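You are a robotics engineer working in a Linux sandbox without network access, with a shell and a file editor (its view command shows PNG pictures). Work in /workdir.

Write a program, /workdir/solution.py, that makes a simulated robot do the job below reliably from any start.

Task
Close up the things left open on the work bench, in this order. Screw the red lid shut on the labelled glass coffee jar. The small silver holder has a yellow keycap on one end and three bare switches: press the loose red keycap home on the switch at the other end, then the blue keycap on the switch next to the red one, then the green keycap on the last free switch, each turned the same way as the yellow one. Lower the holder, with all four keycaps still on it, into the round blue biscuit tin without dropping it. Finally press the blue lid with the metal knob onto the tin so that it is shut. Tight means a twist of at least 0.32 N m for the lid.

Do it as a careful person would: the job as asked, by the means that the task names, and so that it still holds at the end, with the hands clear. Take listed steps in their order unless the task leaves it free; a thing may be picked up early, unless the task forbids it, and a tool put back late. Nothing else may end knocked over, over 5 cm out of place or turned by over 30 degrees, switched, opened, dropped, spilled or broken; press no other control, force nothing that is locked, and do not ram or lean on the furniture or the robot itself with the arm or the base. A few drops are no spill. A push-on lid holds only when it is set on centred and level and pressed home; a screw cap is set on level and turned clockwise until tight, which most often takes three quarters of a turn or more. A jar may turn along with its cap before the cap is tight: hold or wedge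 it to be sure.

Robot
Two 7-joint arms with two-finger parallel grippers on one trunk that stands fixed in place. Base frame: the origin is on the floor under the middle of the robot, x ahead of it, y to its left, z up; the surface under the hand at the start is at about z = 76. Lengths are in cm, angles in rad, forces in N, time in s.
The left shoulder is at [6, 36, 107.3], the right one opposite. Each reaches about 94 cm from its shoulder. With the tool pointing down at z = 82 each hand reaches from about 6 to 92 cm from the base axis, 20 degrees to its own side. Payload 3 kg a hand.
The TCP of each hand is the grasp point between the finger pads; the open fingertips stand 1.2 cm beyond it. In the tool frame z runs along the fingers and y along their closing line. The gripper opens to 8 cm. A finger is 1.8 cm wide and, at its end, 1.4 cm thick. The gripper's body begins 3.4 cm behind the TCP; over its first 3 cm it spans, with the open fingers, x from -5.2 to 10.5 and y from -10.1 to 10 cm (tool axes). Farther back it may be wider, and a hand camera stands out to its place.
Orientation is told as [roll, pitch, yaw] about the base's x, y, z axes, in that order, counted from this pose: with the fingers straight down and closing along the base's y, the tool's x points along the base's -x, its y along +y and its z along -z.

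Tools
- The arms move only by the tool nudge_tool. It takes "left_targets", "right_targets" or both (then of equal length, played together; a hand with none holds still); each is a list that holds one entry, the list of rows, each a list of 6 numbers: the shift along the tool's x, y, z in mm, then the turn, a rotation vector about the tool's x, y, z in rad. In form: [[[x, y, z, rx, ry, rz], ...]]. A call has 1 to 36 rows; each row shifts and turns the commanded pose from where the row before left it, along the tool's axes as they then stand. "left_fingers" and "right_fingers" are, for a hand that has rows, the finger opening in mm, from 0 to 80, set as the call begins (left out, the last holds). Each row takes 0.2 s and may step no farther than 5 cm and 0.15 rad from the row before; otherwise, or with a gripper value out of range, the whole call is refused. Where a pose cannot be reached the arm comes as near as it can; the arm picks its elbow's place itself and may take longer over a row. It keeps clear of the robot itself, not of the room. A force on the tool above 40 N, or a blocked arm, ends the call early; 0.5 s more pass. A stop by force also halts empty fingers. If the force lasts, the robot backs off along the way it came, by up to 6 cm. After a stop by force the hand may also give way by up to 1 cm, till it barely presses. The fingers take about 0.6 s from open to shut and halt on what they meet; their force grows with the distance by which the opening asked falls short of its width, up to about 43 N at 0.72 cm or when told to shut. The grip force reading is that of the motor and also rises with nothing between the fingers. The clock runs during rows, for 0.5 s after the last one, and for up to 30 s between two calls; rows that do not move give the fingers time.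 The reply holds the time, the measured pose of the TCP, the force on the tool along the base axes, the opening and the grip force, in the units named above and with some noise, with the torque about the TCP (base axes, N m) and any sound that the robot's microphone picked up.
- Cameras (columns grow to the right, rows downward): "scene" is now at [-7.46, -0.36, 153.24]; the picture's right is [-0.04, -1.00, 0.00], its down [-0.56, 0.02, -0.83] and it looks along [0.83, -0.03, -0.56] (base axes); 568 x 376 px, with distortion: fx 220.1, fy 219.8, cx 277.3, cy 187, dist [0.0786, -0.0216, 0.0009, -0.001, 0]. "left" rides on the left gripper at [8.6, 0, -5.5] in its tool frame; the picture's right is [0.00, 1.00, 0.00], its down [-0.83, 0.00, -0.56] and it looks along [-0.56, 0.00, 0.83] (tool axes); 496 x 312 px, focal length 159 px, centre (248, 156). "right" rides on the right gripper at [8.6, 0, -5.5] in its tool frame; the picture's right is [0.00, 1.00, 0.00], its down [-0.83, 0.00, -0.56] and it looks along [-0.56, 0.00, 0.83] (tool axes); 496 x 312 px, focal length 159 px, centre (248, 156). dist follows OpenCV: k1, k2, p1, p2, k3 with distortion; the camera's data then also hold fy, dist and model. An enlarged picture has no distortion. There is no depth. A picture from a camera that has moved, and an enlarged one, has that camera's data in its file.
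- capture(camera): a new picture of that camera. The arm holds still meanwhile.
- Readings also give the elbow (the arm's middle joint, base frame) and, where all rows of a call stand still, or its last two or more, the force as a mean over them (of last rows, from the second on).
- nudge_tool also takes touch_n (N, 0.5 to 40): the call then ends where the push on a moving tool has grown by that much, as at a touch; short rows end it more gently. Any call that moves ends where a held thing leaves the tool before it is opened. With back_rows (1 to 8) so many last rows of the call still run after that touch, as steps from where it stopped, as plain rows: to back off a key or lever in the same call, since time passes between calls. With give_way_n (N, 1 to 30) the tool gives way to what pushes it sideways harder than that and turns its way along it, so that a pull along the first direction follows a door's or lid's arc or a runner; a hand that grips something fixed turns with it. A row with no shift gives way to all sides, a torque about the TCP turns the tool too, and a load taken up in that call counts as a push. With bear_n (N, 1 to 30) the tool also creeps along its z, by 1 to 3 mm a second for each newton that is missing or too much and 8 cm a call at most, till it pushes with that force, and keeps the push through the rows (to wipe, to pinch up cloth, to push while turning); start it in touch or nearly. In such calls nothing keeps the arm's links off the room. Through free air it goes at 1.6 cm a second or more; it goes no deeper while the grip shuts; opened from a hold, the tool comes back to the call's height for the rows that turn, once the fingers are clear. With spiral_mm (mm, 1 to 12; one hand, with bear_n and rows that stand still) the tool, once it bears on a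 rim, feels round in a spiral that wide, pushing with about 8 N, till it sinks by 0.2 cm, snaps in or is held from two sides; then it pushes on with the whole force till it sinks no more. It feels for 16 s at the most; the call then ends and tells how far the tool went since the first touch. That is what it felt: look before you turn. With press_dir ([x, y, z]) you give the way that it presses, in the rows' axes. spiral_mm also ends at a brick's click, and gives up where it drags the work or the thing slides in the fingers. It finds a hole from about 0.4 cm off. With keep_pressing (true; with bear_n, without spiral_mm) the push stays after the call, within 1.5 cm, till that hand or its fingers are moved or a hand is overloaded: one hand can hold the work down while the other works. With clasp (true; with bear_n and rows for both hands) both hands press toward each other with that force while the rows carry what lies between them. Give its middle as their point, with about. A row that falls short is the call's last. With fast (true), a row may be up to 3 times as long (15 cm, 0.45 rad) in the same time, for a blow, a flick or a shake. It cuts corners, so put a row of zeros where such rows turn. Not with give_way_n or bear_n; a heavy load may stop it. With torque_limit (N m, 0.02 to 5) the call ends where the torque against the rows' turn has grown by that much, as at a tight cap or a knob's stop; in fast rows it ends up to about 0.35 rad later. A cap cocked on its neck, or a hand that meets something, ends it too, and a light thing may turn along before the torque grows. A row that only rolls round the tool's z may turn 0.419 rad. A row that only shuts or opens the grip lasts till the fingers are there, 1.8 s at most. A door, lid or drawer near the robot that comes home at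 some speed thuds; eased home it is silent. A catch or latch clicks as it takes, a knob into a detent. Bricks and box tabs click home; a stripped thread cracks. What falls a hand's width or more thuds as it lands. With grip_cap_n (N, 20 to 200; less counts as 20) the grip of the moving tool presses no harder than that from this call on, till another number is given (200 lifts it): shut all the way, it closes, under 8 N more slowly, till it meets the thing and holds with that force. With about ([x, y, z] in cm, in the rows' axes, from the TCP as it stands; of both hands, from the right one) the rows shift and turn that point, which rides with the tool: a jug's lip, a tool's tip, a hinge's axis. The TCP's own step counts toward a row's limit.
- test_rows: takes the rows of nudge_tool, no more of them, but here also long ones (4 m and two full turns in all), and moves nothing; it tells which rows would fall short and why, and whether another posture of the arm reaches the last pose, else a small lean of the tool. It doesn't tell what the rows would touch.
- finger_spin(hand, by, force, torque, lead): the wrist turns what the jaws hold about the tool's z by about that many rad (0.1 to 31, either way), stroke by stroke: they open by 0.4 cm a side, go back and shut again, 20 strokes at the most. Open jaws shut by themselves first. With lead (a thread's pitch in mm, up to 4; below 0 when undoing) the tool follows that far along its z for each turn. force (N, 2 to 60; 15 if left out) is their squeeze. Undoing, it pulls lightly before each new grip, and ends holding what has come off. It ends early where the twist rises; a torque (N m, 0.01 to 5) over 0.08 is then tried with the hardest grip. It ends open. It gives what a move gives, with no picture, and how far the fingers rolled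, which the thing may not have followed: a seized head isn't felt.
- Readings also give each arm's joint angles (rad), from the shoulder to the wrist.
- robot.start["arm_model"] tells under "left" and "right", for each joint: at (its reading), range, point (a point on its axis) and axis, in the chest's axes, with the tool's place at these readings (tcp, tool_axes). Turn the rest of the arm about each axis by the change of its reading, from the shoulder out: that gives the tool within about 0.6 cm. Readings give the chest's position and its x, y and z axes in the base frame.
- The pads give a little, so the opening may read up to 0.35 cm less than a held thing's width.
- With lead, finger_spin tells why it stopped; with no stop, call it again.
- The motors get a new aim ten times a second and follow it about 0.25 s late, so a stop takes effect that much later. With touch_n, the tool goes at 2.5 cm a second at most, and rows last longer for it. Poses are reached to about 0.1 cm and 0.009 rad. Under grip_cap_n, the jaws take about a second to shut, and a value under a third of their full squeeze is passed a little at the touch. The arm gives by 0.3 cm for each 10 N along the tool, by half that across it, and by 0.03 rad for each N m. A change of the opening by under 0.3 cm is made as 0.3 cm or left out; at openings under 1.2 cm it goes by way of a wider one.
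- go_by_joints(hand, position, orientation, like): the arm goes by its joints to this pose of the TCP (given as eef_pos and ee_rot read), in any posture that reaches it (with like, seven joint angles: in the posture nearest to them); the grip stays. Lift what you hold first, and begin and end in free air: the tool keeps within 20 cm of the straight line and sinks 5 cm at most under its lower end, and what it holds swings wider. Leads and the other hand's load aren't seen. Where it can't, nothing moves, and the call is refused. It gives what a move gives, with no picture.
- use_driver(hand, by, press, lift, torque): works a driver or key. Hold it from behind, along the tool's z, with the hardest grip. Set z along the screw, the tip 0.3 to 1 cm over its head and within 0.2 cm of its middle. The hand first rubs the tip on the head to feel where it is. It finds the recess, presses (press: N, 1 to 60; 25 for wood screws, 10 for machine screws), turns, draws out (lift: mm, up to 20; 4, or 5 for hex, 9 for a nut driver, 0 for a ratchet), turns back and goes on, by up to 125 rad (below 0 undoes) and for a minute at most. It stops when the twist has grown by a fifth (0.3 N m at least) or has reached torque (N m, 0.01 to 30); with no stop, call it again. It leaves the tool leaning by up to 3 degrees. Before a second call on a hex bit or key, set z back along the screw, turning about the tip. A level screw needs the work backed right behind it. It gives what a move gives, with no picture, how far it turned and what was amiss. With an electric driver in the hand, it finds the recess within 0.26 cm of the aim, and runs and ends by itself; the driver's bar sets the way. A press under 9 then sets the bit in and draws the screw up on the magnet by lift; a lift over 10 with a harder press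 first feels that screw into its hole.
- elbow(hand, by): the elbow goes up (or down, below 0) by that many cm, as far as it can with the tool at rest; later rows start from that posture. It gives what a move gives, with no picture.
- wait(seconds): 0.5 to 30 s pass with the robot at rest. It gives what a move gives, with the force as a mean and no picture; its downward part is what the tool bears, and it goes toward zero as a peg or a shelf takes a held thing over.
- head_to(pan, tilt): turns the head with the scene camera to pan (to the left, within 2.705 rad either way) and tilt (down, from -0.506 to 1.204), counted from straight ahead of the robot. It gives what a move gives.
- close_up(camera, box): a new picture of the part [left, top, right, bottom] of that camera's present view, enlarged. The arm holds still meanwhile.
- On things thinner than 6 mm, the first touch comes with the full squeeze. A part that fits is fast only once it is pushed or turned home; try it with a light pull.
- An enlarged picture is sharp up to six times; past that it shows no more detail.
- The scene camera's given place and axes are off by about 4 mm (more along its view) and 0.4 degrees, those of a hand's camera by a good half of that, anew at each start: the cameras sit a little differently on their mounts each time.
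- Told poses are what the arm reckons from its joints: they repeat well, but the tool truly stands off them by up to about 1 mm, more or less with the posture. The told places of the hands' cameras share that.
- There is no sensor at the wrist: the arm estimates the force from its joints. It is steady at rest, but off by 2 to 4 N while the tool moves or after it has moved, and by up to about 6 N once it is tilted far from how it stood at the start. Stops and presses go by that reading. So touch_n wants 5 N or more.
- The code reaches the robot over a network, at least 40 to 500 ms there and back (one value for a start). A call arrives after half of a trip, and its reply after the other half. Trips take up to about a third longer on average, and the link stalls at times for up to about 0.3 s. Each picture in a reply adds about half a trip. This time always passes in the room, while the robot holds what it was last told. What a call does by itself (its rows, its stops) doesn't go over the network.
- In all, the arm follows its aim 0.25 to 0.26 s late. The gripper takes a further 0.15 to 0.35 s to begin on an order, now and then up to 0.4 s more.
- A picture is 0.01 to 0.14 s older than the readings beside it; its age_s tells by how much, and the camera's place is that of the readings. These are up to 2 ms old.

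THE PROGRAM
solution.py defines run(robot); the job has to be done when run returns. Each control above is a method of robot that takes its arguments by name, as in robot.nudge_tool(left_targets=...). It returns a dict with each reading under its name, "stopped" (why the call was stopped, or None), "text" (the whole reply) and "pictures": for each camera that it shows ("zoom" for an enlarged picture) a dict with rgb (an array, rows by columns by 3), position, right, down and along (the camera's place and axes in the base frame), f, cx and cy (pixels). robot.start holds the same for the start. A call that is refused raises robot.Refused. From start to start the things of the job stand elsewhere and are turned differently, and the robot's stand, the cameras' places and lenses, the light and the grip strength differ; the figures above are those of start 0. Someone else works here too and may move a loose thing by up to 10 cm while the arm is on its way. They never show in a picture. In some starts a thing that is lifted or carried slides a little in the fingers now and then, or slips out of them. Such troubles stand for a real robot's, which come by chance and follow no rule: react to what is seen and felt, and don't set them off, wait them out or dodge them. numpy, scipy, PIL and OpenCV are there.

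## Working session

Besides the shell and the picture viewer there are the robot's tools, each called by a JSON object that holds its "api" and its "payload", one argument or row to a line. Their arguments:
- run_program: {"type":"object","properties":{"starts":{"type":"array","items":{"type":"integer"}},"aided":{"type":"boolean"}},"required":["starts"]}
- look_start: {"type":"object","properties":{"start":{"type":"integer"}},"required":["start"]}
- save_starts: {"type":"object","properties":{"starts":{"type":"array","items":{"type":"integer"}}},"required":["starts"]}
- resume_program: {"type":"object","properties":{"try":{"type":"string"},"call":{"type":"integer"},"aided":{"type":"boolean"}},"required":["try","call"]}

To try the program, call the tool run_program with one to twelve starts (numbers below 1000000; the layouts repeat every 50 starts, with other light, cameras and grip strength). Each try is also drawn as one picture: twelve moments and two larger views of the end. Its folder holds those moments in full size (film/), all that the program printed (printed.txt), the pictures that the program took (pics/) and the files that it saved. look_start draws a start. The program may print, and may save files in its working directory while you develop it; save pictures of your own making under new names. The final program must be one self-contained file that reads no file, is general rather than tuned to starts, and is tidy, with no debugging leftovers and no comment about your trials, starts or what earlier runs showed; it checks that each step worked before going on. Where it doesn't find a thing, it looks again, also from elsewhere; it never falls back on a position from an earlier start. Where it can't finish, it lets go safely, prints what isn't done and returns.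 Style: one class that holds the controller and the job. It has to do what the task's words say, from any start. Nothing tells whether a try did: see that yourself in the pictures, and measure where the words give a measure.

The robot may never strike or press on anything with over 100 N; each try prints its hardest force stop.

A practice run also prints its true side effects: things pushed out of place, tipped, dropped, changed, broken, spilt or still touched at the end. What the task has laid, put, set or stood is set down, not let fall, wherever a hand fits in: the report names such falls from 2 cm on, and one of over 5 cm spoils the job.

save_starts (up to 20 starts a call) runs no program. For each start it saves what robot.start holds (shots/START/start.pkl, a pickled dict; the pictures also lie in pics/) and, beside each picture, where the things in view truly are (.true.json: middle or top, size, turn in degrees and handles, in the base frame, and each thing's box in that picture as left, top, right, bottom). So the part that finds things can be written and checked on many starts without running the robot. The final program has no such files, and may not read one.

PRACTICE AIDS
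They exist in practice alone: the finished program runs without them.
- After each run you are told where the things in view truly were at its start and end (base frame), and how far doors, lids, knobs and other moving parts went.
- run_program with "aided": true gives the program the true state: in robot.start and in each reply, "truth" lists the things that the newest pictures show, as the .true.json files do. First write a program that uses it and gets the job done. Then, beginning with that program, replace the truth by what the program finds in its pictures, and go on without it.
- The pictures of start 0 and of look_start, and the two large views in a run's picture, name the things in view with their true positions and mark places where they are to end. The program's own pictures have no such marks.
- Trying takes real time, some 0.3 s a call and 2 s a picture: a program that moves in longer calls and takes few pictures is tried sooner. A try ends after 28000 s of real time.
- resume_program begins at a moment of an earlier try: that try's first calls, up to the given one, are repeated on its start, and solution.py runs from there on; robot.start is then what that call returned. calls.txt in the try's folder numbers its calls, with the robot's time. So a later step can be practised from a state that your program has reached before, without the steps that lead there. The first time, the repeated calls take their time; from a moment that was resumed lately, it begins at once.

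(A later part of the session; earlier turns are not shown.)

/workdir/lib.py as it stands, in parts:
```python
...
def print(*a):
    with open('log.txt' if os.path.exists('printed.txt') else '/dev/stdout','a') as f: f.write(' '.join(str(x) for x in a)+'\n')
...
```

```bash
cd /workdir && cat dev.py lg.sh last.sh build.sh mont.py rect.py
```

```text
"""Development wrapper: logging, picture saving and truth."""
import pickle, builtins, traceback, time
import numpy as np, cv2
import job
from job import *
np.set_printoptions(precision=2,suppress=True,linewidth=220)
def log(*a):
    with open('log.txt','a') as f: f.write(' '.join(str(x) for x in a)+'\n')
NAMES={'coffee jar':'jar','biscuit tin':'tin','keycap holder':'holder'}
def tname(t):
    n=t['name']
    if n=='lid': return 'red lid' if t['size'][0]<12 else 'blue lid'
    return NAMES.get(n,n)
class Logged(BenchJob):
    tag=''
    def __init__(s,robot):
        s.n=0; s.true={}; s.prev={}
        super().__init__(robot); s.note(robot.start)
    def note(s,r):
        for t in r.get('truth',[]):
            if 'size' in t: s.true[tname(t)]=t
    def call(s,name,**kw):
        try: r=super().call(name,**kw)
        except Exception as e: log('REFUSED',name,e); raise
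        s.n+=1; s.note(r); st=s.state
        import sys
        f=sys._getframe(1); chain=[]
        while f and len(chain)<3:
            if f.f_code.co_name not in('follow','move','call','<lambda>','wrapped','attempt','run','<module>'): chain.append(f.f_code.co_name)
            f=f.f_back
        if name in('capture','close_up'):
            for k,p in r['pictures'].items():
                p=dict(p); p['camera']=kw['camera']; p['tag']=s.tag; p['truth']={tname(t):t for t in r.get('truth',[]) if 'size' in t}
                p['state']={k:v for k,v in st.items() if k not in('pictures','arm_model','text','truth')}
                p['places']={k:np.array(v) for k,v in s.places.items()}; p['held']=dict(s.held); p['fitted']=list(s.fitted); p['lid_on']=s.lid_on; p['chain']=chain
                ok,png=cv2.imencode('.png',p.pop('rgb')[...,::-1]); p['png']=png
                pickle.dump(p,open('p%03d_%s_%s_%s.pkl'%(s.n,kw['camera'],'z' if name=='close_up' else 'w',s.tag.replace(' ','')),'wb'))
            log('%3d'%s.n,name,kw['camera'],s.tag); return r
        h=kw.get('hand') or ('left' if 'left_targets' in kw else 'right')
        ex=[l[:110] for l in r['text'].split('\n') if l and not l.startswith(('stops so far','left_','right_','chest','head','clock','left joints','right joints'))]
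        held=s.held[h] and s.true.get(s.held[h][0])
        log('%3d %5.1f'%(s.n,st['clock']),h[0],'<'.join(chain),s.measured(h),'F',st[h+'_contact_force'],'Tz',st[h+'_torque'][2],'g',st[h+'_finger_gap'],st[h+'_grasp_force'],
            (held['centre'],held['tilt']) if held and 'truth' in r else '',ex or '')
        return r
    def attempt(s,step,tries):
        def wrapped():
            try: step()
            except Trouble as e: log('TROUBLE',e); raise
        return super().attempt(wrapped,tries)
    def true_place(s,name):
        t=s.true[name]
        return np.array([*t['centre'][:2],TABLE if t['foot_top_z'][0]<76.25 else t['foot_top_z'][0],np.radians(t['yaw']) if name in CAPS+('holder',) else 0])
class Aided(Logged):
    def survey(s):
        s.clutter=np.full((160,280),99.); s.tag='survey'
        for h in HANDS: s.survey_views(h)
        s.capture('scene')
        s.look_around(False); s.jar_home=s.places['jar'].copy()
        X,Y=np.meshgrid(np.arange(160)*CELL+MAP_X[0],np.arange(280)*CELL+MAP_Y[0],indexing='ij')
        occ=np.zeros(X.shape,bool)
        for n,t in s.true.items():
            if n in BULK or 'keycap' in n or t['centre'][2]>100: continue
            a=np.radians(t['yaw']); dx,dy=X-t['centre'][0],Y-t['centre'][1]
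            occ|=(abs(dx*np.cos(a)+dy*np.sin(a))<t['size'][0]/2)&(abs(-dx*np.sin(a)+dy*np.cos(a))<t['size'][1]/2)
        s.clutter=ndimage.distance_transform_edt(~occ)*CELL-.3
        s.table_edge=X-(s.places['tin'][0]-32)
    def look_around(s,pics=True):
        if pics:
            s.tag='around'
            for h in HANDS: s.park(h)
            s.capture('scene'); s.capture('left'); s.capture('right')
        for n in BULK:
            if n in s.fitted or (n=='red lid' and s.lid_on): continue
            s.places[n]=s.true_place(n)
            if s.true[n]['tilt']>8: log('TILTED',n,s.true[n])
    def look(s,hand,name):
        s.tag=name; p=s.places[name]
        z,r={'jar':(16.3,5),'red lid':(1.5,5),'tin':(8.5,12),'blue lid':(2,11),'holder':(2,7.5)}.get(name,(.5,2))
        s.capture(hand); s.zoom(hand,p[:3]+[0,0,z],r)
        q=s.true_place(name)
        if np.linalg.norm((q-p)[:2])>.6: log('MOVED',name,p,q)
        s.places[name]=q
    def offset(s,hand,name,z,r):
        s.tag='held '+name; pose=s.measured(hand); s.zoom(hand,pose[:3]-[0,0,z],r)
        t=s.true[name]; o=tool_axes(pose).T@(np.array(t['centre'])-pose[:3]); log('   in hand',o,'tilt',t['tilt'])
        return np.array([o[0],0,0])
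    def lid_offset(s,hand): return s.offset(hand,'red lid',.7,5)
    def keycap_offset(s,hand,cap): return s.offset(hand,cap,.7,1.5)
cd ${2:-$(sh /workdir/last.sh)}; cat log.txt | sed 's/  */ /g' | cut -c1-${1:-200}
d=$(ls -d /workdir/runs/* | tail -1); echo $d
cd /workdir; cat parts/[0-9]*.py > job.py
import sys
from PIL import Image
def mont(files,out='/tmp/m.png',cols=2,scale=1):
    ims=[Image.open(f).convert('RGB') for f in files]
    ims=[i.resize((int(i.width*scale),int(i.height*scale)),Image.LANCZOS) for i in ims]
    w=max(i.width for i in ims);h=max(i.height for i in ims)
    W=Image.new('RGB',(w*cols,h*((len(ims)+cols-1)//cols)))
    for k,i in enumerate(ims): W.paste(i,(w*(k%cols),h*(k//cols)))
    W.save(out)
if __name__=='__main__':
    mont(sys.argv[3:],cols=int(sys.argv[1]),scale=float(sys.argv[2]))
from lib import *
def rectify(pic,o,ex,ey,w,h,ppc,grid=1):
    xs=(np.arange(int(w*ppc))+.5)/ppc-w/2; ys=h/2-(np.arange(int(h*ppc))+.5)/ppc
    X,Y=np.meshgrid(xs,ys)
    P=np.array(o)+X[...,None]*np.array(ex)+Y[...,None]*np.array(ey)
    uv=project(pic,P).astype(np.float32)-0.5
    im=cv2.remap(pic['rgb'],uv[...,0],uv[...,1],cv2.INTER_CUBIC)
    im=(255*(im/255.)**.6).astype(np.uint8)
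    if grid:
        for k in range(-int(w/2),int(w/2)+1):
            x=int((k+w/2)*ppc); cv2.line(im,(x,0),(x,im.shape[0]),(0,255,255) if k%5 else (255,0,0),1) if k%grid==0 else 0
        for k in range(-int(h/2),int(h/2)+1):
            y=int((h/2-k)*ppc); cv2.line(im,(0,y),(im.shape[1],y),(0,255,255) if k%5 else (255,0,0),1) if k%grid==0 else 0
    return im
def L(f): return pickle.load(open(f,'rb'))
```

```bash
cd /workdir && sh lg.sh 190 runs/024_start0 | head -130
```

```text
 1 2.5 r travel<park<survey_views [ 38.04 -44.02 107.99 -0. 0. 0. ] F [-1.1, -0.6, 1.1] Tz 0.04 g 8.0 0.1 
 2 4.1 l survey_views<survey<_run_code [55.94 17.05 99.96 -0. 0. 0. ] F [0.6, 2.0, 0.3] Tz 0.05 g 8.0 0.0 
 3 capture left survey
 4 7.3 l survey_views<survey<_run_code [55.95 17. 99.98 -1.45 0. -0. ] F [1.3, 0.5, 0.3] Tz 0.15 g 8.0 0.0 
 5 capture left survey
 6 10.6 l survey_views<survey<_run_code [ 55.95 17.02 100. -2.9 -0. 0. ] F [0.2, 0.7, 0.3] Tz 0.03 g 8.0 0.1 
 7 capture left survey
 8 12.7 l survey_views<survey<_run_code [ 53.92 39.99 106.01 -2.7 0. 0. ] F [0.7, 0.6, -0.3] Tz -0.17 g 8.0 0.1 
 9 capture left survey
 10 17.7 l survey_views<survey<_run_code [ 53.9 40.01 105.97 0. -0. 0. ] F [0.5, 1.2, 0.4] Tz -0.04 g 8.0 0.1 
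 11 capture left survey
 12 19.8 l travel<park<survey_views [ 37.89 43.98 107.94 -0. -0. -0. ] F [0.9, -0.2, 0.9] Tz -0.16 g 8.0 0.0 
 13 23.0 r survey_views<survey<_run_code [58.05 -4.01 99.96 0. 0. -0. ] F [1.2, -1.8, 0.2] Tz 0.01 g 8.0 0.2 
 14 capture right survey
 15 26.2 r survey_views<survey<_run_code [58.01 -4. 99.94 1.45 0. 0. ] F [-1.2, -1.5, 2.3] Tz 0.07 g 8.0 0.1 
 16 capture right survey
 17 29.5 r survey_views<survey<_run_code [58.02 -4.03 99.94 2.9 -0. -0. ] F [1.0, -1.3, 0.9] Tz -0.03 g 8.0 0.0 
 18 capture right survey
 19 31.5 r survey_views<survey<_run_code [ 56.06 -22.01 105.92 2.7 -0. 0. ] F [-0.4, -0.2, 2.5] Tz 0.13 g 8.0 0.0 
 20 capture right survey
 21 36.6 r survey_views<survey<_run_code [ 56.01 -22.02 105.95 0. 0. -0. ] F [-0.2, 0.0, -0.8] Tz -0.13 g 8.0 0.0 
 22 capture right survey
 23 capture scene survey
 24 39.2 r travel<park<travel [ 37.97 -44. 107.93 -0. 0. 0. ] F [1.4, -3.2, -0.4] Tz 0.01 g 8.0 0.1 
 25 42.5 l travel<reach_for<put_lid_on [48.94 23.96 86. 0.53 -0. 0. ] F [0.3, 1.0, -0.1] Tz -0.04 g 8.0 0.0 
 26 capture left red lid
 27 close_up left red lid
 28 43.4 l take<put_lid_on<close_jar [48.91 23.99 85.99 0.53 -0. 0. ] F [0.3, 0.7, 0.0] Tz -0.01 g 8.0 0.0 
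 29 44.2 l settle<take<put_lid_on [49. 23.98 86. 0.53 -0. 0. ] F [0.1, 1.3, -0.2] Tz -0.15 g 8.0 0.2 
 30 48.4 l lower<take<put_lid_on [49.06 24.06 78.05 0.52 -0. 0. ] F [0.4, -0.7, 0.8] Tz 0.01 g 8.0 0.1 
 31 49.1 l settle<take<put_lid_on [49. 24. 78.06 0.53 -0. 0. ] F [0.8, -0.3, 0.4] Tz -0.05 g 8.0 0.0 
 32 49.9 l settle<take<put_lid_on [48.99 24.01 78.04 0.53 -0. 0. ] F [0.5, -0.4, 0.3] Tz -0.05 g 8.0 0.1 
 33 51.9 l set_fingers<take<put_lid_on [48.99 24.01 78.04 0.53 -0. 0. ] F [0.5, -0.4, 0.3] Tz -0.05 g 6.47 42.6 
 34 55.9 l travel<look_into_jar<put_lid_on [53.91 40.09 97.77 1.56 0. 0. ] F [1.6, 0.5, -0.7] Tz 0.04 g 6.47 42.6 ([53.9, 40.1, 97.1], 0) 
 35 capture left jar
 36 close_up left jar
 37 close_up left held red lid
 in hand [0.09 0.01 0.67] tilt 0
 38 58.0 l travel<put_lid_on<close_jar [53.95 33.16 95.21 1.63 -0. 0. ] F [0.4, -0.4, 0.0] Tz 0.11 g 6.47 42.9 ([54.0, 33.1, 94.5], 0) 
 39 58.8 l settle<put_lid_on<close_jar [53.86 33.19 95.18 1.64 -0. 0. ] F [0.7, -0.2, -0.3] Tz 0.04 g 6.47 42.8 ([53.9, 33.1, 94.5], 0) 
 40 62.1 l lower<put_lid_on<close_jar [53.86 33.15 92.39 1.64 -0. 0. ] F [-0.6, -0.3, 1.9] Tz 0.17 g 6.47 42.9 ([53.9, 33.1, 91.7], 0) ['stopped in row 13 (left hand): the force on the tool 
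 41 63.2 l run_lid_down<close_jar<_run_code [53.89 33.15 92.39 1.64 -0. 0. ] F [-2.8, 0.1, 11.5] Tz 0.17 g 6.47 43.0 ([54.0, 33.1, 91.7], 0) 
 42 71.0 l run_lid_down<close_jar<_run_code [53.92 33.33 92.12 -3.3 0. -0.01] F [-1.0, 3.6, 10.6] Tz 0.11 g 6.47 42.8 ([54.0, 33.3, 91.4], 0) 
 43 72.2 l run_lid_down<close_jar<_run_code [53.9 33.33 92.11 -3.31 0. -0.01] F [0.6, 2.3, 0.3] Tz -0.02 g 6.47 42.9 ([54.0, 33.3, 91.4], 0) 
 44 73.7 l set_fingers<let_go<run_lid_down [53.87 33.24 92.03 -3.31 -0.01 0.01] F [-0.1, 1.1, 0.0] Tz -0.1 g 7.97 0.0 
 45 74.9 l let_go<run_lid_down<close_jar [53.95 33.24 95.58 -3.31 -0.01 0.01] F [1.0, 0.0, -1.6] Tz -0.14 g 7.97 0.1 
 46 82.7 l travel<reach_for<tighten_lid [53.9 33.25 99.02 1.05 0. -0. ] F [1.4, 0.6, 0.0] Tz -0.01 g 7.97 0.0 
 47 capture left jar
 48 close_up left jar
 49 83.7 l take<tighten_lid<close_jar [53.9 33.22 99.03 1.05 0.01 -0. ] F [1.2, 0.0, -0.2] Tz -0.08 g 7.97 0.1 
 50 84.5 l settle<take<tighten_lid [53.9 33.22 99.03 1.05 0.01 -0. ] F [1.2, 0.0, -0.1] Tz -0.08 g 7.97 0.0 
 51 85.2 l settle<take<tighten_lid [53.9 33.21 99.14 1.05 -0. 0. ] F [1.4, -0.6, 0.6] Tz 0.08 g 7.97 0.0 
 52 86.0 l settle<take<tighten_lid [53.9 33.21 99.13 1.04 -0. 0. ] F [1.3, -0.8, 0.6] Tz 0.05 g 7.97 0.0 
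 53 89.8 l lower<take<tighten_lid [53.93 33.26 92.04 1.05 -0. 0. ] F [0.8, -0.5, -1.1] Tz 0.1 g 7.97 0.1 
 54 90.5 l settle<take<tighten_lid [53.94 33.25 92.05 1.05 -0. 0. ] F [0.8, -0.4, -1.1] Tz 0.09 g 7.97 0.1 
 55 91.3 l settle<take<tighten_lid [53.82 33.16 92.08 1.04 0.01 0. ] F [0.1, -0.1, -1.2] Tz -0.02 g 7.97 0.0 
 56 92.1 l settle<take<tighten_lid [53.91 33.21 92.11 1.05 0. 0. ] F [0.9, 0.1, -0.7] Tz 0.0 g 7.97 0.1 
 57 94.0 l set_fingers<take<tighten_lid [53.88 33.19 92.11 1.05 0. 0. ] F [0.3, 0.4, -0.9] Tz -0.03 g 6.47 42.4 
 58 95.6 l set_fingers<tighten_lid<close_jar [53.88 33.19 92.11 1.05 0. 0. ] F [0.8, 0.0, -0.8] Tz -0.03 g 7.97 0.1 
 59 96.3 l tighten_lid<close_jar<_run_code [53.88 33.2 92.11 1.12 0. 0. ] F [1.4, 1.3, -0.9] Tz -0.18 g 7.97 0.1 
 60 100.6 r swing_to<brace_jar<tighten_lid [42.07 24.89 97.27 3.76 1.5 -0. ] F [2.0, -4.0, 2.2] Tz 0.44 g 8.0 0.1 
 61 101.7 r brace_jar<tighten_lid<close_jar [46.96 28.23 89.41 3.76 1.5 0. ] F [-0.7, -3.2, 1.9] Tz 0.19 g 8.0 0.0 
 62 108.1 r brace_jar<tighten_lid<close_jar [53.16 32.63 82.43 3.76 1.5 0. ] F [0.9, -4.4, -0.6] Tz 0.39 g 8.0 0.1 
 63 109.9 r set_fingers<brace_jar<tighten_lid [53.17 32.62 82.43 3.76 1.5 0. ] F [0.7, -4.4, -0.2] Tz 0.41 g 7.19 42.9 
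 64 111.8 l set_fingers<twist_tight<tighten_lid [53.86 33.22 92.08 1.12 0. 0. ] F [0.4, 1.1, -1.1] Tz -0.11 g 6.5 42.1 
 65 115.1 l twist_tight<tighten_lid<close_jar [53.85 33.2 92.06 0.83 0. 0. ] F [1.7, 0.5, 0.7] Tz -0.14 g 6.5 42.7 ['stopped in row 8 (left hand): the torque grew by the amount asked; the co
 66 116.5 l twist_tight<tighten_lid<close_jar [53.82 33.2 92.06 0.78 0. 0. ] F [-0.3, 0.3, 0.0] Tz -0.04 g 6.5 42.4 ['stopped in row 3 (left hand): the torque grew by the amount asked; the c
 67 118.0 l set_fingers<twist_tight<tighten_lid [53.82 33.2 92.06 0.78 0. 0. ] F [0.2, 0.6, -0.2] Tz -0.04 g 8.0 0.1 
 68 119.6 r set_fingers<release_jar<tighten_lid [53.15 32.61 82.4 3.72 1.51 -0. ] F [0.8, -1.7, -0.1] Tz 0.09 g 8.0 0.1 
 69 122.2 r release_jar<tighten_lid<close_jar [46.9 28.46 89.36 3.72 1.51 -0. ] F [0.3, -3.1, -0.4] Tz 0.2 g 8.0 0.1 
 70 123.4 r release_jar<tighten_lid<close_jar [41.8 25.15 97.35 3.72 1.51 -0. ] F [0.6, -4.6, -0.8] Tz 0.22 g 8.0 0.0 
 71 127.5 r swing_to<release_jar<tighten_lid [ 38.02 -44. 107.98 -0. 0. -0. ] F [0.3, -2.4, 1.0] Tz -0.18 g 8.0 0.1 
 72 128.3 l tighten_lid<close_jar<_run_code [53.78 33.21 96.12 0.78 0. 0. ] F [0.1, 0.1, 0.1] Tz -0.21 g 8.0 0.1 
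 73 134.1 l travel<reach_for<relocate [69.07 20.02 81.66 -1.57 -0. 0. ] F [0.5, 2.0, 0.1] Tz -0.12 g 2.81 0.0 
 74 capture left red keycap
 75 close_up left red keycap
 76 135.1 l take<relocate<fit_keycap [69.06 20.05 81.66 -1.57 0. 0. ] F [0.6, 2.2, -0.1] Tz -0.16 g 2.81 0.1 
 77 135.8 l settle<take<relocate [69.06 20.05 81.67 -1.57 0. 0. ] F [0.6, 2.1, -0.1] Tz -0.17 g 2.81 0.1 
 78 136.6 l settle<take<relocate [68.96 20.05 81.76 -1.57 0. 0. ] F [0.6, 1.7, 0.0] Tz -0.14 g 2.81 0.1 
 79 137.3 l settle<take<relocate [69.05 19.99 81.7 -1.57 0. 0. ] F [0.6, 1.2, 0.4] Tz -0.23 g 2.81 0.0 
 80 139.9 l lower<pinch_keycap<take [69.03 19.91 77.6 -1.57 -0. 0. ] F [0.7, 1.1, 0.7] Tz -0.05 g 2.81 0.0 
 81 140.7 l settle<pinch_keycap<take [69.02 20.03 77.6 -1.57 0. 0. ] F [0.5, 1.4, 0.4] Tz -0.07 g 2.81 0.0 
 82 142.6 l pinch_keycap<take<relocate [69.04 19.98 77.16 -1.57 0. -0. ] F [-2.4, 2.2, 7.5] Tz 0.12 g 2.84 0.6 
 83 143.6 l pinch_keycap<take<relocate [69.02 19.98 77.17 -1.57 0. 0. ] F [0.3, 1.8, 3.5] Tz 0.12 g 2.81 0.1 
 84 144.8 l set_fingers<pinch_keycap<take [69.02 19.97 77.17 -1.57 0. -0. ] F [0.3, 1.7, 3.8] Tz 0.15 g 1.74 1.0 
 85 146.1 l set_fingers<pinch_keycap<take [69.03 19.96 77.21 -1.57 0. -0. ] F [-0.1, 1.6, 4.4] Tz -0.07 g 1.59 15.6 
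 86 147.9 l pinch_keycap<take<relocate [69.02 19.98 77.6 -1.57 0. -0. ] F [1.6, 1.2, 0.3] Tz -0.06 g 1.62 15.5 
 87 149.1 l travel<set_down<relocate [68.97 18.58 77.83 -1.57 0. -0. ] F [-0.2, 1.1, -0.1] Tz -0.11 g 1.62 16.0 ([69.0, 18.6, 77.1], 0) 
 88 150.8 l lower<set_down<relocate [68.97 18.56 77.21 -1.57 0. -0. ] F [-0.2, 0.7, 2.9] Tz -0.04 g 1.59 15.9 ([69.0, 18.6, 76.5], 0) 
 89 152.2 l set_fingers<let_go<set_down [68.97 18.57 77.16 -1.57 0. -0. ] F [0.4, 0.9, 2.3] Tz -0.03 g 2.81 0.3 
 90 153.5 l let_go<set_down<relocate [68.96 18.5 80.63 -1.57 0. -0. ] F [-0.2, 1.3, -1.2] Tz -0.16 g 2.81 0.2 
 91 capture left red keycap
 92 close_up left red keycap
 93 157.4 l travel<reach_for<fit_keycap [68.99 18.73 81.66 0.01 -0. 0. ] F [1.6, 0.3, 1.2] Tz 0.08 g 2.81 0.1 
 94 capture left red keycap
 95 close_up left red keycap
 96 158.4 l take<fit_keycap<_run_code [68.98 18.69 81.69 0. -0. 0. ] F [1.6, 0.2, 1.2] Tz 0.07 g 2.81 0.1 
 97 159.1 l settle<take<fit_keycap [68.98 18.59 81.68 0. -0. 0. ] F [1.7, 0.6, 1.4] Tz 0.01 g 2.81 0.0 
 98 161.7 l lower<pinch_keycap<take [69.04 18.62 77.61 0. -0. 0. ] F [-0.1, 0.3, 0.1] Tz 0.0 g 2.81 0.0 
 99 163.7 l pinch_keycap<take<fit_keycap [69.03 18.61 77.21 0. -0. 0. ] F [-1.4, 1.1, 6.6] Tz 0.25 g 2.81 0.0 
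100 164.7 l pinch_keycap<take<fit_keycap [69.03 18.61 77.21 0. -0. 0. ] F [1.2, 0.9, 0.7] Tz 0.26 g 2.81 0.0 
101 166.0 l set_fingers<pinch_keycap<take [69.03 18.61 77.21 0. -0. 0. ] F [1.2, 0.9, 0.1] Tz 0.25 g 1.71 0.2 
102 167.2 l set_fingers<pinch_keycap<take [69.03 18.59 77.25 0. -0. 0. ] F [1.5, 1.0, 1.8] Tz 0.29 g 1.62 16.9 
103 168.9 l pinch_keycap<take<fit_keycap [69. 18.58 77.64 0. -0. 0. ] F [1.1, 1.0, -0.3] Tz -0.18 g 1.62 16.4 
104 171.7 l travel<hover_over_switch<fit_keycap [67.44 8.66 81.36 -0.17 -0. -0.01] F [0.2, 0.1, -0.6] Tz -0.04 g 1.62 16.6 ([67.4, 8.5, 80.7], 6) 
105 capture left holder
106 close_up left holder
107 close_up left held red keycap
 in hand [ 0.01 -0.16 0.66] tilt 6
108 173.1 l fit_keycap<_run_code<_run_module_as_main [67.51 8.65 79.97 -0.17 0. -0. ] F [0.1, 0.7, 0.4] Tz -0.22 g 1.62 16.8 ([67.5, 8.5, 79.3], 6) 
109 175.1 l fit_keycap<_run_code<_run_module_as_main [67.56 8.68 79.24 -0.17 -0. -0.01] F [0.5, 1.9, 5.3] Tz 0.05 g 1.62 16.9 ([67.5, 8.5, 78.6], 6) 
110 176.7 l press<fit_keycap<_run_code [67.56 8.68 79.19 -0.17 -0. -0.01] F [1.2, 2.1, 8.4] Tz 0.05 g 1.62 16.7 ([67.5, 8.5, 78.5], 6) 
111 178.0 l press<fit_keycap<_run_code [67.61 8.6 79.07 -0.17 -0.01 -0. ] F [0.4, 0.4, 10.9] Tz -0.15 g 1.62 16.7 ([67.6, 8.4, 78.4], 6) 
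112 179.3 l press<fit_keycap<_run_code [67.54 8.67 79.1 -0.17 -0. 0. ] F [1.0, 1.5, 3.3] Tz -0.16 g 1.62 16.7 ([67.5, 8.5, 78.4], 6) 
113 180.7 l fit_keycap<_run_code<_run_module_as_main [67.45 8.65 80.15 -0.17 0. 0. ] F [0.1, 1.5, 0.3] Tz -0.07 g 1.62 16.7 ([67.4, 8.5, 79.5], 6) 
114 181.9 l travel<hover_over_switch<fit_keycap [67.48 8.67 81.37 -0.17 -0. 0. ] F [1.2, 0.5, -0.6] Tz -0.12 g 1.62 17.0 ([67.5, 8.5, 80.7], 6) 
115 capture left holder
116 close_up left holder
117 close_up left held red keycap
 in hand [ 0.05 -0.18 0.67] tilt 6
118 183.3 l fit_keycap<_run_code<_run_module_as_main [67.63 8.52 79.95 -0.17 0. 0. ] F [0.5, 0.9, -0.6] Tz -0.06 g 1.62 16.8 ([67.6, 8.4, 79.3], 6) 
119 185.3 l fit_keycap<_run_code<_run_module_as_main [67.66 8.53 79.22 -0.17 -0. -0. ] F [-1.4, 0.1, 4.6] Tz 0.14 g 1.62 16.5 ([67.7, 8.4, 78.6], 6) 
120 186.9 l press<fit_keycap<_run_code [67.66 8.53 79.18 -0.17 -0.01 -0. ] F [-0.7, 0.3, 7.9] Tz 0.1 g 1.62 16.6 ([67.7, 8.4, 78.5], 6) 
121 188.3 l press<fit_keycap<_run_code [67.73 8.53 79.04 -0.17 -0.01 -0. ] F [-0.9, -1.5, 9.2] Tz 0.03 g 1.62 16.7 ([67.7, 8.4, 78.4], 5) 
122 189.4 l press<fit_keycap<_run_code [67.66 8.55 79.08 -0.17 -0. 0. ] F [0.0, -0.3, 2.5] Tz -0.1 g 1.62 16.9 ([67.6, 8.4, 78.4], 5) 
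123 190.8 l fit_keycap<_run_code<_run_module_as_main [67.59 8.56 80.18 -0.17 0. 0. ] F [-0.2, 0.0, 0.9] Tz -0.13 g 1.62 17.1 ([67.6, 8.4, 79.5], 6) 
124 191.9 l travel<hover_over_switch<fit_keycap [67.59 8.56 81.4 -0.17 -0. 0. ] F [1.4, 0.7, -1.6] Tz -0.09 g 1.62 16.7 ([67.6, 8.4, 80.7], 6) 
125 capture left holder
126 close_up left holder
127 close_up left held red keycap
```

```bash
cd /workdir && python -c "
import pickle
s=pickle.load(open('shots/0/start.pkl','rb'))
for h in ('left','right'):
    m=s['arm_model'][h]
    print(h,m['range'],m['at'])
"; cat kin.py | head -60; ls runs/024_start0 | head -20; head -30 runs/024_start0/calls.txt | cut -c1-150
```

```text
left [[-2.86234, 2.86234], [-1.72788, 1.72788], [-2.86234, 2.86234], [0.10472, 3.03687], [-2.86234, 2.86234], [-0.57596, 3.12414], [-3.64774, 2.07694]] [0.15917, -0.41801, 0.09931, 2.51746, 0.04573, 1.04126, 0.22707]
right [[-2.86234, 2.86234], [-1.72788, 1.72788], [-2.86234, 2.86234], [0.10472, 3.03687], [-2.86234, 2.86234], [-0.57596, 3.12414], [-3.64774, 2.07694]] [0.18727, -0.03089, 0.10507, 2.13576, 0.00384, 1.03725, 0.29095]
from lib import *
from scipy.optimize import least_squares
st=pickle.load(open('/workdir/shots/0/start.pkl','rb'))
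CH=np.array(st['chest position'])
def fk(h,q):
    m=st['arm_model'][h]
    R=np.eye(3);t=np.zeros(3);pts=[];axs=[]
    for a,p,q0,qi in zip(m['axis'],m['point'],m['at'],q):
        a=np.array(a)/np.linalg.norm(a);p=np.array(p)
        pts.append(R@p+t+CH);axs.append(R@a)
        Ri=Rot.from_rotvec(a*(qi-q0)).as_matrix()
        t=R@(p-Ri@p)+t;R=R@Ri
    return R@np.array(m['tcp'])+t+CH,R@np.array(m['tool_axes']).T,np.array(pts),np.array(axs)
def ik(h,p,R,q0):
    rg=np.array(st['arm_model'][h]['range'])
    def f(q):
        P,Q,_,_=fk(h,q)
        return np.r_[P-p,20*Rot.from_matrix(R.T@Q).as_rotvec(),.02*(q-q0)]
    s=least_squares(f,np.clip(q0,rg[:,0]+.11,rg[:,1]-.11),bounds=(rg[:,0]+.1,rg[:,1]-.1))
    return s.x,np.linalg.norm(s.fun[:6])
def side(yaw,pitch,up=True):
    z=np.array([np.cos(yaw)*np.cos(pitch),np.sin(yaw)*np.cos(pitch),-np.sin(pitch)])
    x=np.array([0,0,1.])-z*z[2];x/=np.linalg.norm(x)
    if not up:x=-x
    return np.array([x,np.cross(z,x),z]).T
calls.txt
film
film.png
log.txt
p003_left_w_survey.pkl
p005_left_w_survey.pkl
p007_left_w_survey.pkl
p009_left_w_survey.pkl
p011_left_w_survey.pkl
p014_right_w_survey.pkl
p016_right_w_survey.pkl
p018_right_w_survey.pkl
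p020_right_w_survey.pkl
p022_right_w_survey.pkl
p023_scene_w_survey.pkl
p026_left_w_redlid.pkl
p027_left_z_redlid.pkl
p035_left_w_jar.pkl
p036_left_z_jar.pkl
p037_left_z_heldredlid.pkl
1 2.5 s nudge_tool
2 4.1 s nudge_tool
3 4.1 s capture
4 7.3 s nudge_tool
5 7.4 s capture
6 10.6 s nudge_tool
7 10.7 s capture
8 12.7 s nudge_tool
9 12.7 s capture
10 17.7 s nudge_tool
11 17.8 s capture
12 19.8 s nudge_tool
13 23.0 s nudge_tool
14 23.0 s capture
15 26.2 s nudge_tool
16 26.3 s capture
17 29.5 s nudge_tool
18 29.7 s capture
19 31.5 s nudge_tool
20 31.5 s capture
21 36.6 s nudge_tool
22 36.6 s capture
23 36.7 s capture
24 39.2 s nudge_tool
25 42.5 s nudge_tool
26 42.5 s capture
27 42.6 s close_up
28 43.4 s nudge_tool
29 44.2 s nudge_tool
30 48.4 s nudge_tool
```

```bash
cd /workdir && python -c "
import pickle,glob,numpy as np
np.set_printoptions(precision=2,suppress=True,linewidth=200)
for f in sorted(glob.glob('runs/024_start0/p*_w_*.pkl')):
    p=pickle.load(open(f,'rb')); s=p['state']; h=p['camera']
    if h=='scene': continue
    print(f[-28:],np.array(s[h+'_eef_pos']),np.array(s[h+'_ee_rot'])[2:],np.array(s[h+'_joint angles']),s[h+'_elbow'])
"
```

```text
tart0/p003_left_w_survey.pkl [55.94 17.05 99.96] [0.] [ 0.18  0.04  0.18  2.21 -0.01  0.89  0.37] [15.1, 32.8, 138.52]
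tart0/p005_left_w_survey.pkl [55.95 17.   99.98] [-1.45] [ 0.15  0.05  0.21  2.2  -0.01  0.89 -1.08] [15.2, 32.82, 138.51]
tart0/p007_left_w_survey.pkl [ 55.95  17.02 100.  ] [-2.9] [ 0.12  0.05  0.24  2.21 -0.01  0.89 -2.52] [15.19, 32.89, 138.5]
tart0/p009_left_w_survey.pkl [ 53.92  39.99 106.01] [-2.7] [-0.08 -0.18 -0.    2.31  0.    1.02 -2.78] [8.31, 36.2, 139.91]
tart0/p011_left_w_survey.pkl [ 53.9   40.01 105.97] [0.] [-0.27 -0.19  0.18  2.31  0.04  1.02 -0.11] [8.29, 35.11, 139.91]
art0/p014_right_w_survey.pkl [58.05 -4.01 99.96] [0.] [ 0.3   0.27  0.27  1.92 -0.08  0.97  0.61] [20.7, -29.09, 135.68]
art0/p016_right_w_survey.pkl [58.01 -4.   99.94] [1.45] [ 0.16  0.28  0.42  1.92 -0.14  0.97 -0.81] [21.29, -30.09, 135.61]
art0/p018_right_w_survey.pkl [58.02 -4.03 99.94] [2.9] [-0.01  0.31  0.6   1.92 -0.2   0.98 -2.21] [22.1, -31.4, 135.4]
art0/p020_right_w_survey.pkl [ 56.06 -22.01 105.92] [2.7] [-0.22 -0.08  0.48  2.18  0.04  1.03 -2.46] [11.61, -33.3, 139.39]
art0/p022_right_w_survey.pkl [ 56.01 -22.02 105.95] [0.] [-0.27 -0.08  0.54  2.18  0.04  1.03  0.24] [11.41, -33.12, 139.41]
tart0/p026_left_w_redlid.pkl [48.94 23.96 86.  ] [0.53] [-0.36  0.14  0.6   2.58 -0.18  0.46  0.93] [18.0, 35.52, 137.71]
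4_start0/p035_left_w_jar.pkl [53.91 40.09 97.77] [1.56] [-0.62 -0.08  0.54  2.41  0.06  0.8   1.43] [12.1, 35.18, 139.4]
4_start0/p047_left_w_jar.pkl [53.9  33.25 99.02] [1.05] [-1.39 -0.55  1.39  2.37  0.67  1.    0.62] [11.22, 19.49, 135.0]
t0/p074_left_w_redkeycap.pkl [69.07 20.02 81.66] [-1.57] [-2.29 -0.81  2.48  1.77  0.67  0.8  -1.72] [27.9, 18.91, 124.4]
t0/p091_left_w_redkeycap.pkl [68.96 18.5  80.63] [-1.57] [-2.23 -0.87  2.43  1.75  0.75  0.82 -1.74] [27.62, 17.19, 122.98]
t0/p094_left_w_redkeycap.pkl [68.99 18.73 81.66] [0.01] [-2.08 -0.99  2.21  1.73  0.96  0.95 -0.26] [25.8, 13.81, 120.69]
tart0/p105_left_w_holder.pkl [67.44  8.66 81.36] [-0.17] [-1.99 -1.    2.25  1.65  0.93  0.96 -0.26] [23.91, 11.81, 119.91]
tart0/p115_left_w_holder.pkl [67.48  8.67 81.37] [-0.17] [-1.99 -1.01  2.24  1.64  0.93  0.97 -0.26] [23.8, 11.63, 119.71]
tart0/p125_left_w_holder.pkl [67.59  8.56 81.4 ] [-0.17] [-2.   -1.    2.25  1.64  0.92  0.96 -0.25] [23.99, 11.79, 119.8]
0/p138_left_w_bluekeycap.pkl [61.03 20.11 81.68] [0.] [-1.9  -0.84  2.16  2.05  0.99  0.83 -0.34] [20.9, 13.01, 125.11]
tart0/p153_left_w_around.pkl [ 38.07  44.11 107.89] [-0.] [-0.99 -0.88  0.64  2.67  0.5   1.28 -0.7 ] [-1.01, 16.5, 132.52]
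art0/p154_right_w_around.pkl [ 38.01 -44.   107.99] [0.] [-0.42 -0.72  0.16  2.69  0.11  1.16 -0.34] [-6.8, -28.9, 136.52]
0/p156_left_w_bluekeycap.pkl [60.97 19.87 81.63] [-0.] [-1.91 -0.81  2.19  2.06  0.97  0.81 -0.33] [21.09, 13.51, 125.5]
tart0/p169_left_w_holder.pkl [70.2   8.   81.28] [-0.15] [-2.08 -1.05  2.28  1.51  0.9   1.01 -0.2 ] [26.09, 12.71, 118.2]
tart0/p181_left_w_holder.pkl [70.17  7.93 81.38] [-0.16] [-2.08 -1.05  2.29  1.51  0.89  1.   -0.2 ] [26.01, 12.69, 118.38]
/p194_left_w_greenkeycap.pkl [69.   -0.02 81.74] [-1.57] [-2.15 -1.01  2.49  1.39  0.67  0.98 -1.38] [26.59, 13.29, 118.61]
/p207_left_w_greenkeycap.pkl [68.97  1.58 80.54] [-2.35] [-2.12 -1.03  2.45  1.42  0.73  0.96 -2.21] [26.39, 12.99, 118.32]
/p210_left_w_greenkeycap.pkl [69.15  1.55 81.71] [-0.79] [-1.99 -1.13  2.22  1.4   0.96  1.09 -0.73] [24.61, 10.7, 116.09]
tart0/p223_left_w_holder.pkl [72.76  7.51 81.37] [-0.14] [-2.08 -1.19  2.16  1.36  1.03  1.12 -0.2 ] [27.09, 12.19, 114.71]
tart0/p236_left_w_holder.pkl [72.82  7.49 81.33] [-0.14] [-2.08 -1.2   2.16  1.35  1.02  1.13 -0.19] [27.1, 12.11, 114.49]
_start0/p250_right_w_tin.pkl [ 73.96 -16.9   97.74] [-0.] [-0.1   0.63  0.48  1.49 -0.31  1.1   0.44] [30.71, -34.61, 128.61]
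art0/p253_right_w_holder.pkl [72.65  7.65 85.29] [3.] [ 0.18  1.11  0.7   1.15 -0.98  0.99 -1.97] [35.61, -25.0, 115.59]
_start0/p265_right_w_tin.pkl [ 68.24 -15.25  88.64] [0.01] [-0.05  0.73  0.45  1.52 -0.23  1.21  0.43] [32.8, -33.81, 125.79]
_start0/p276_right_w_tin.pkl [ 73.92 -16.98  97.58] [0.] [-0.04  0.61  0.41  1.49 -0.25  1.09  0.41] [30.5, -33.79, 128.79]
rt0/p279_right_w_bluelid.pkl [50.4  -5.96 87.27] [0.] [ 0.07  0.33  0.51  2.27 -0.28  0.6   0.78] [22.59, -30.8, 134.98]
```

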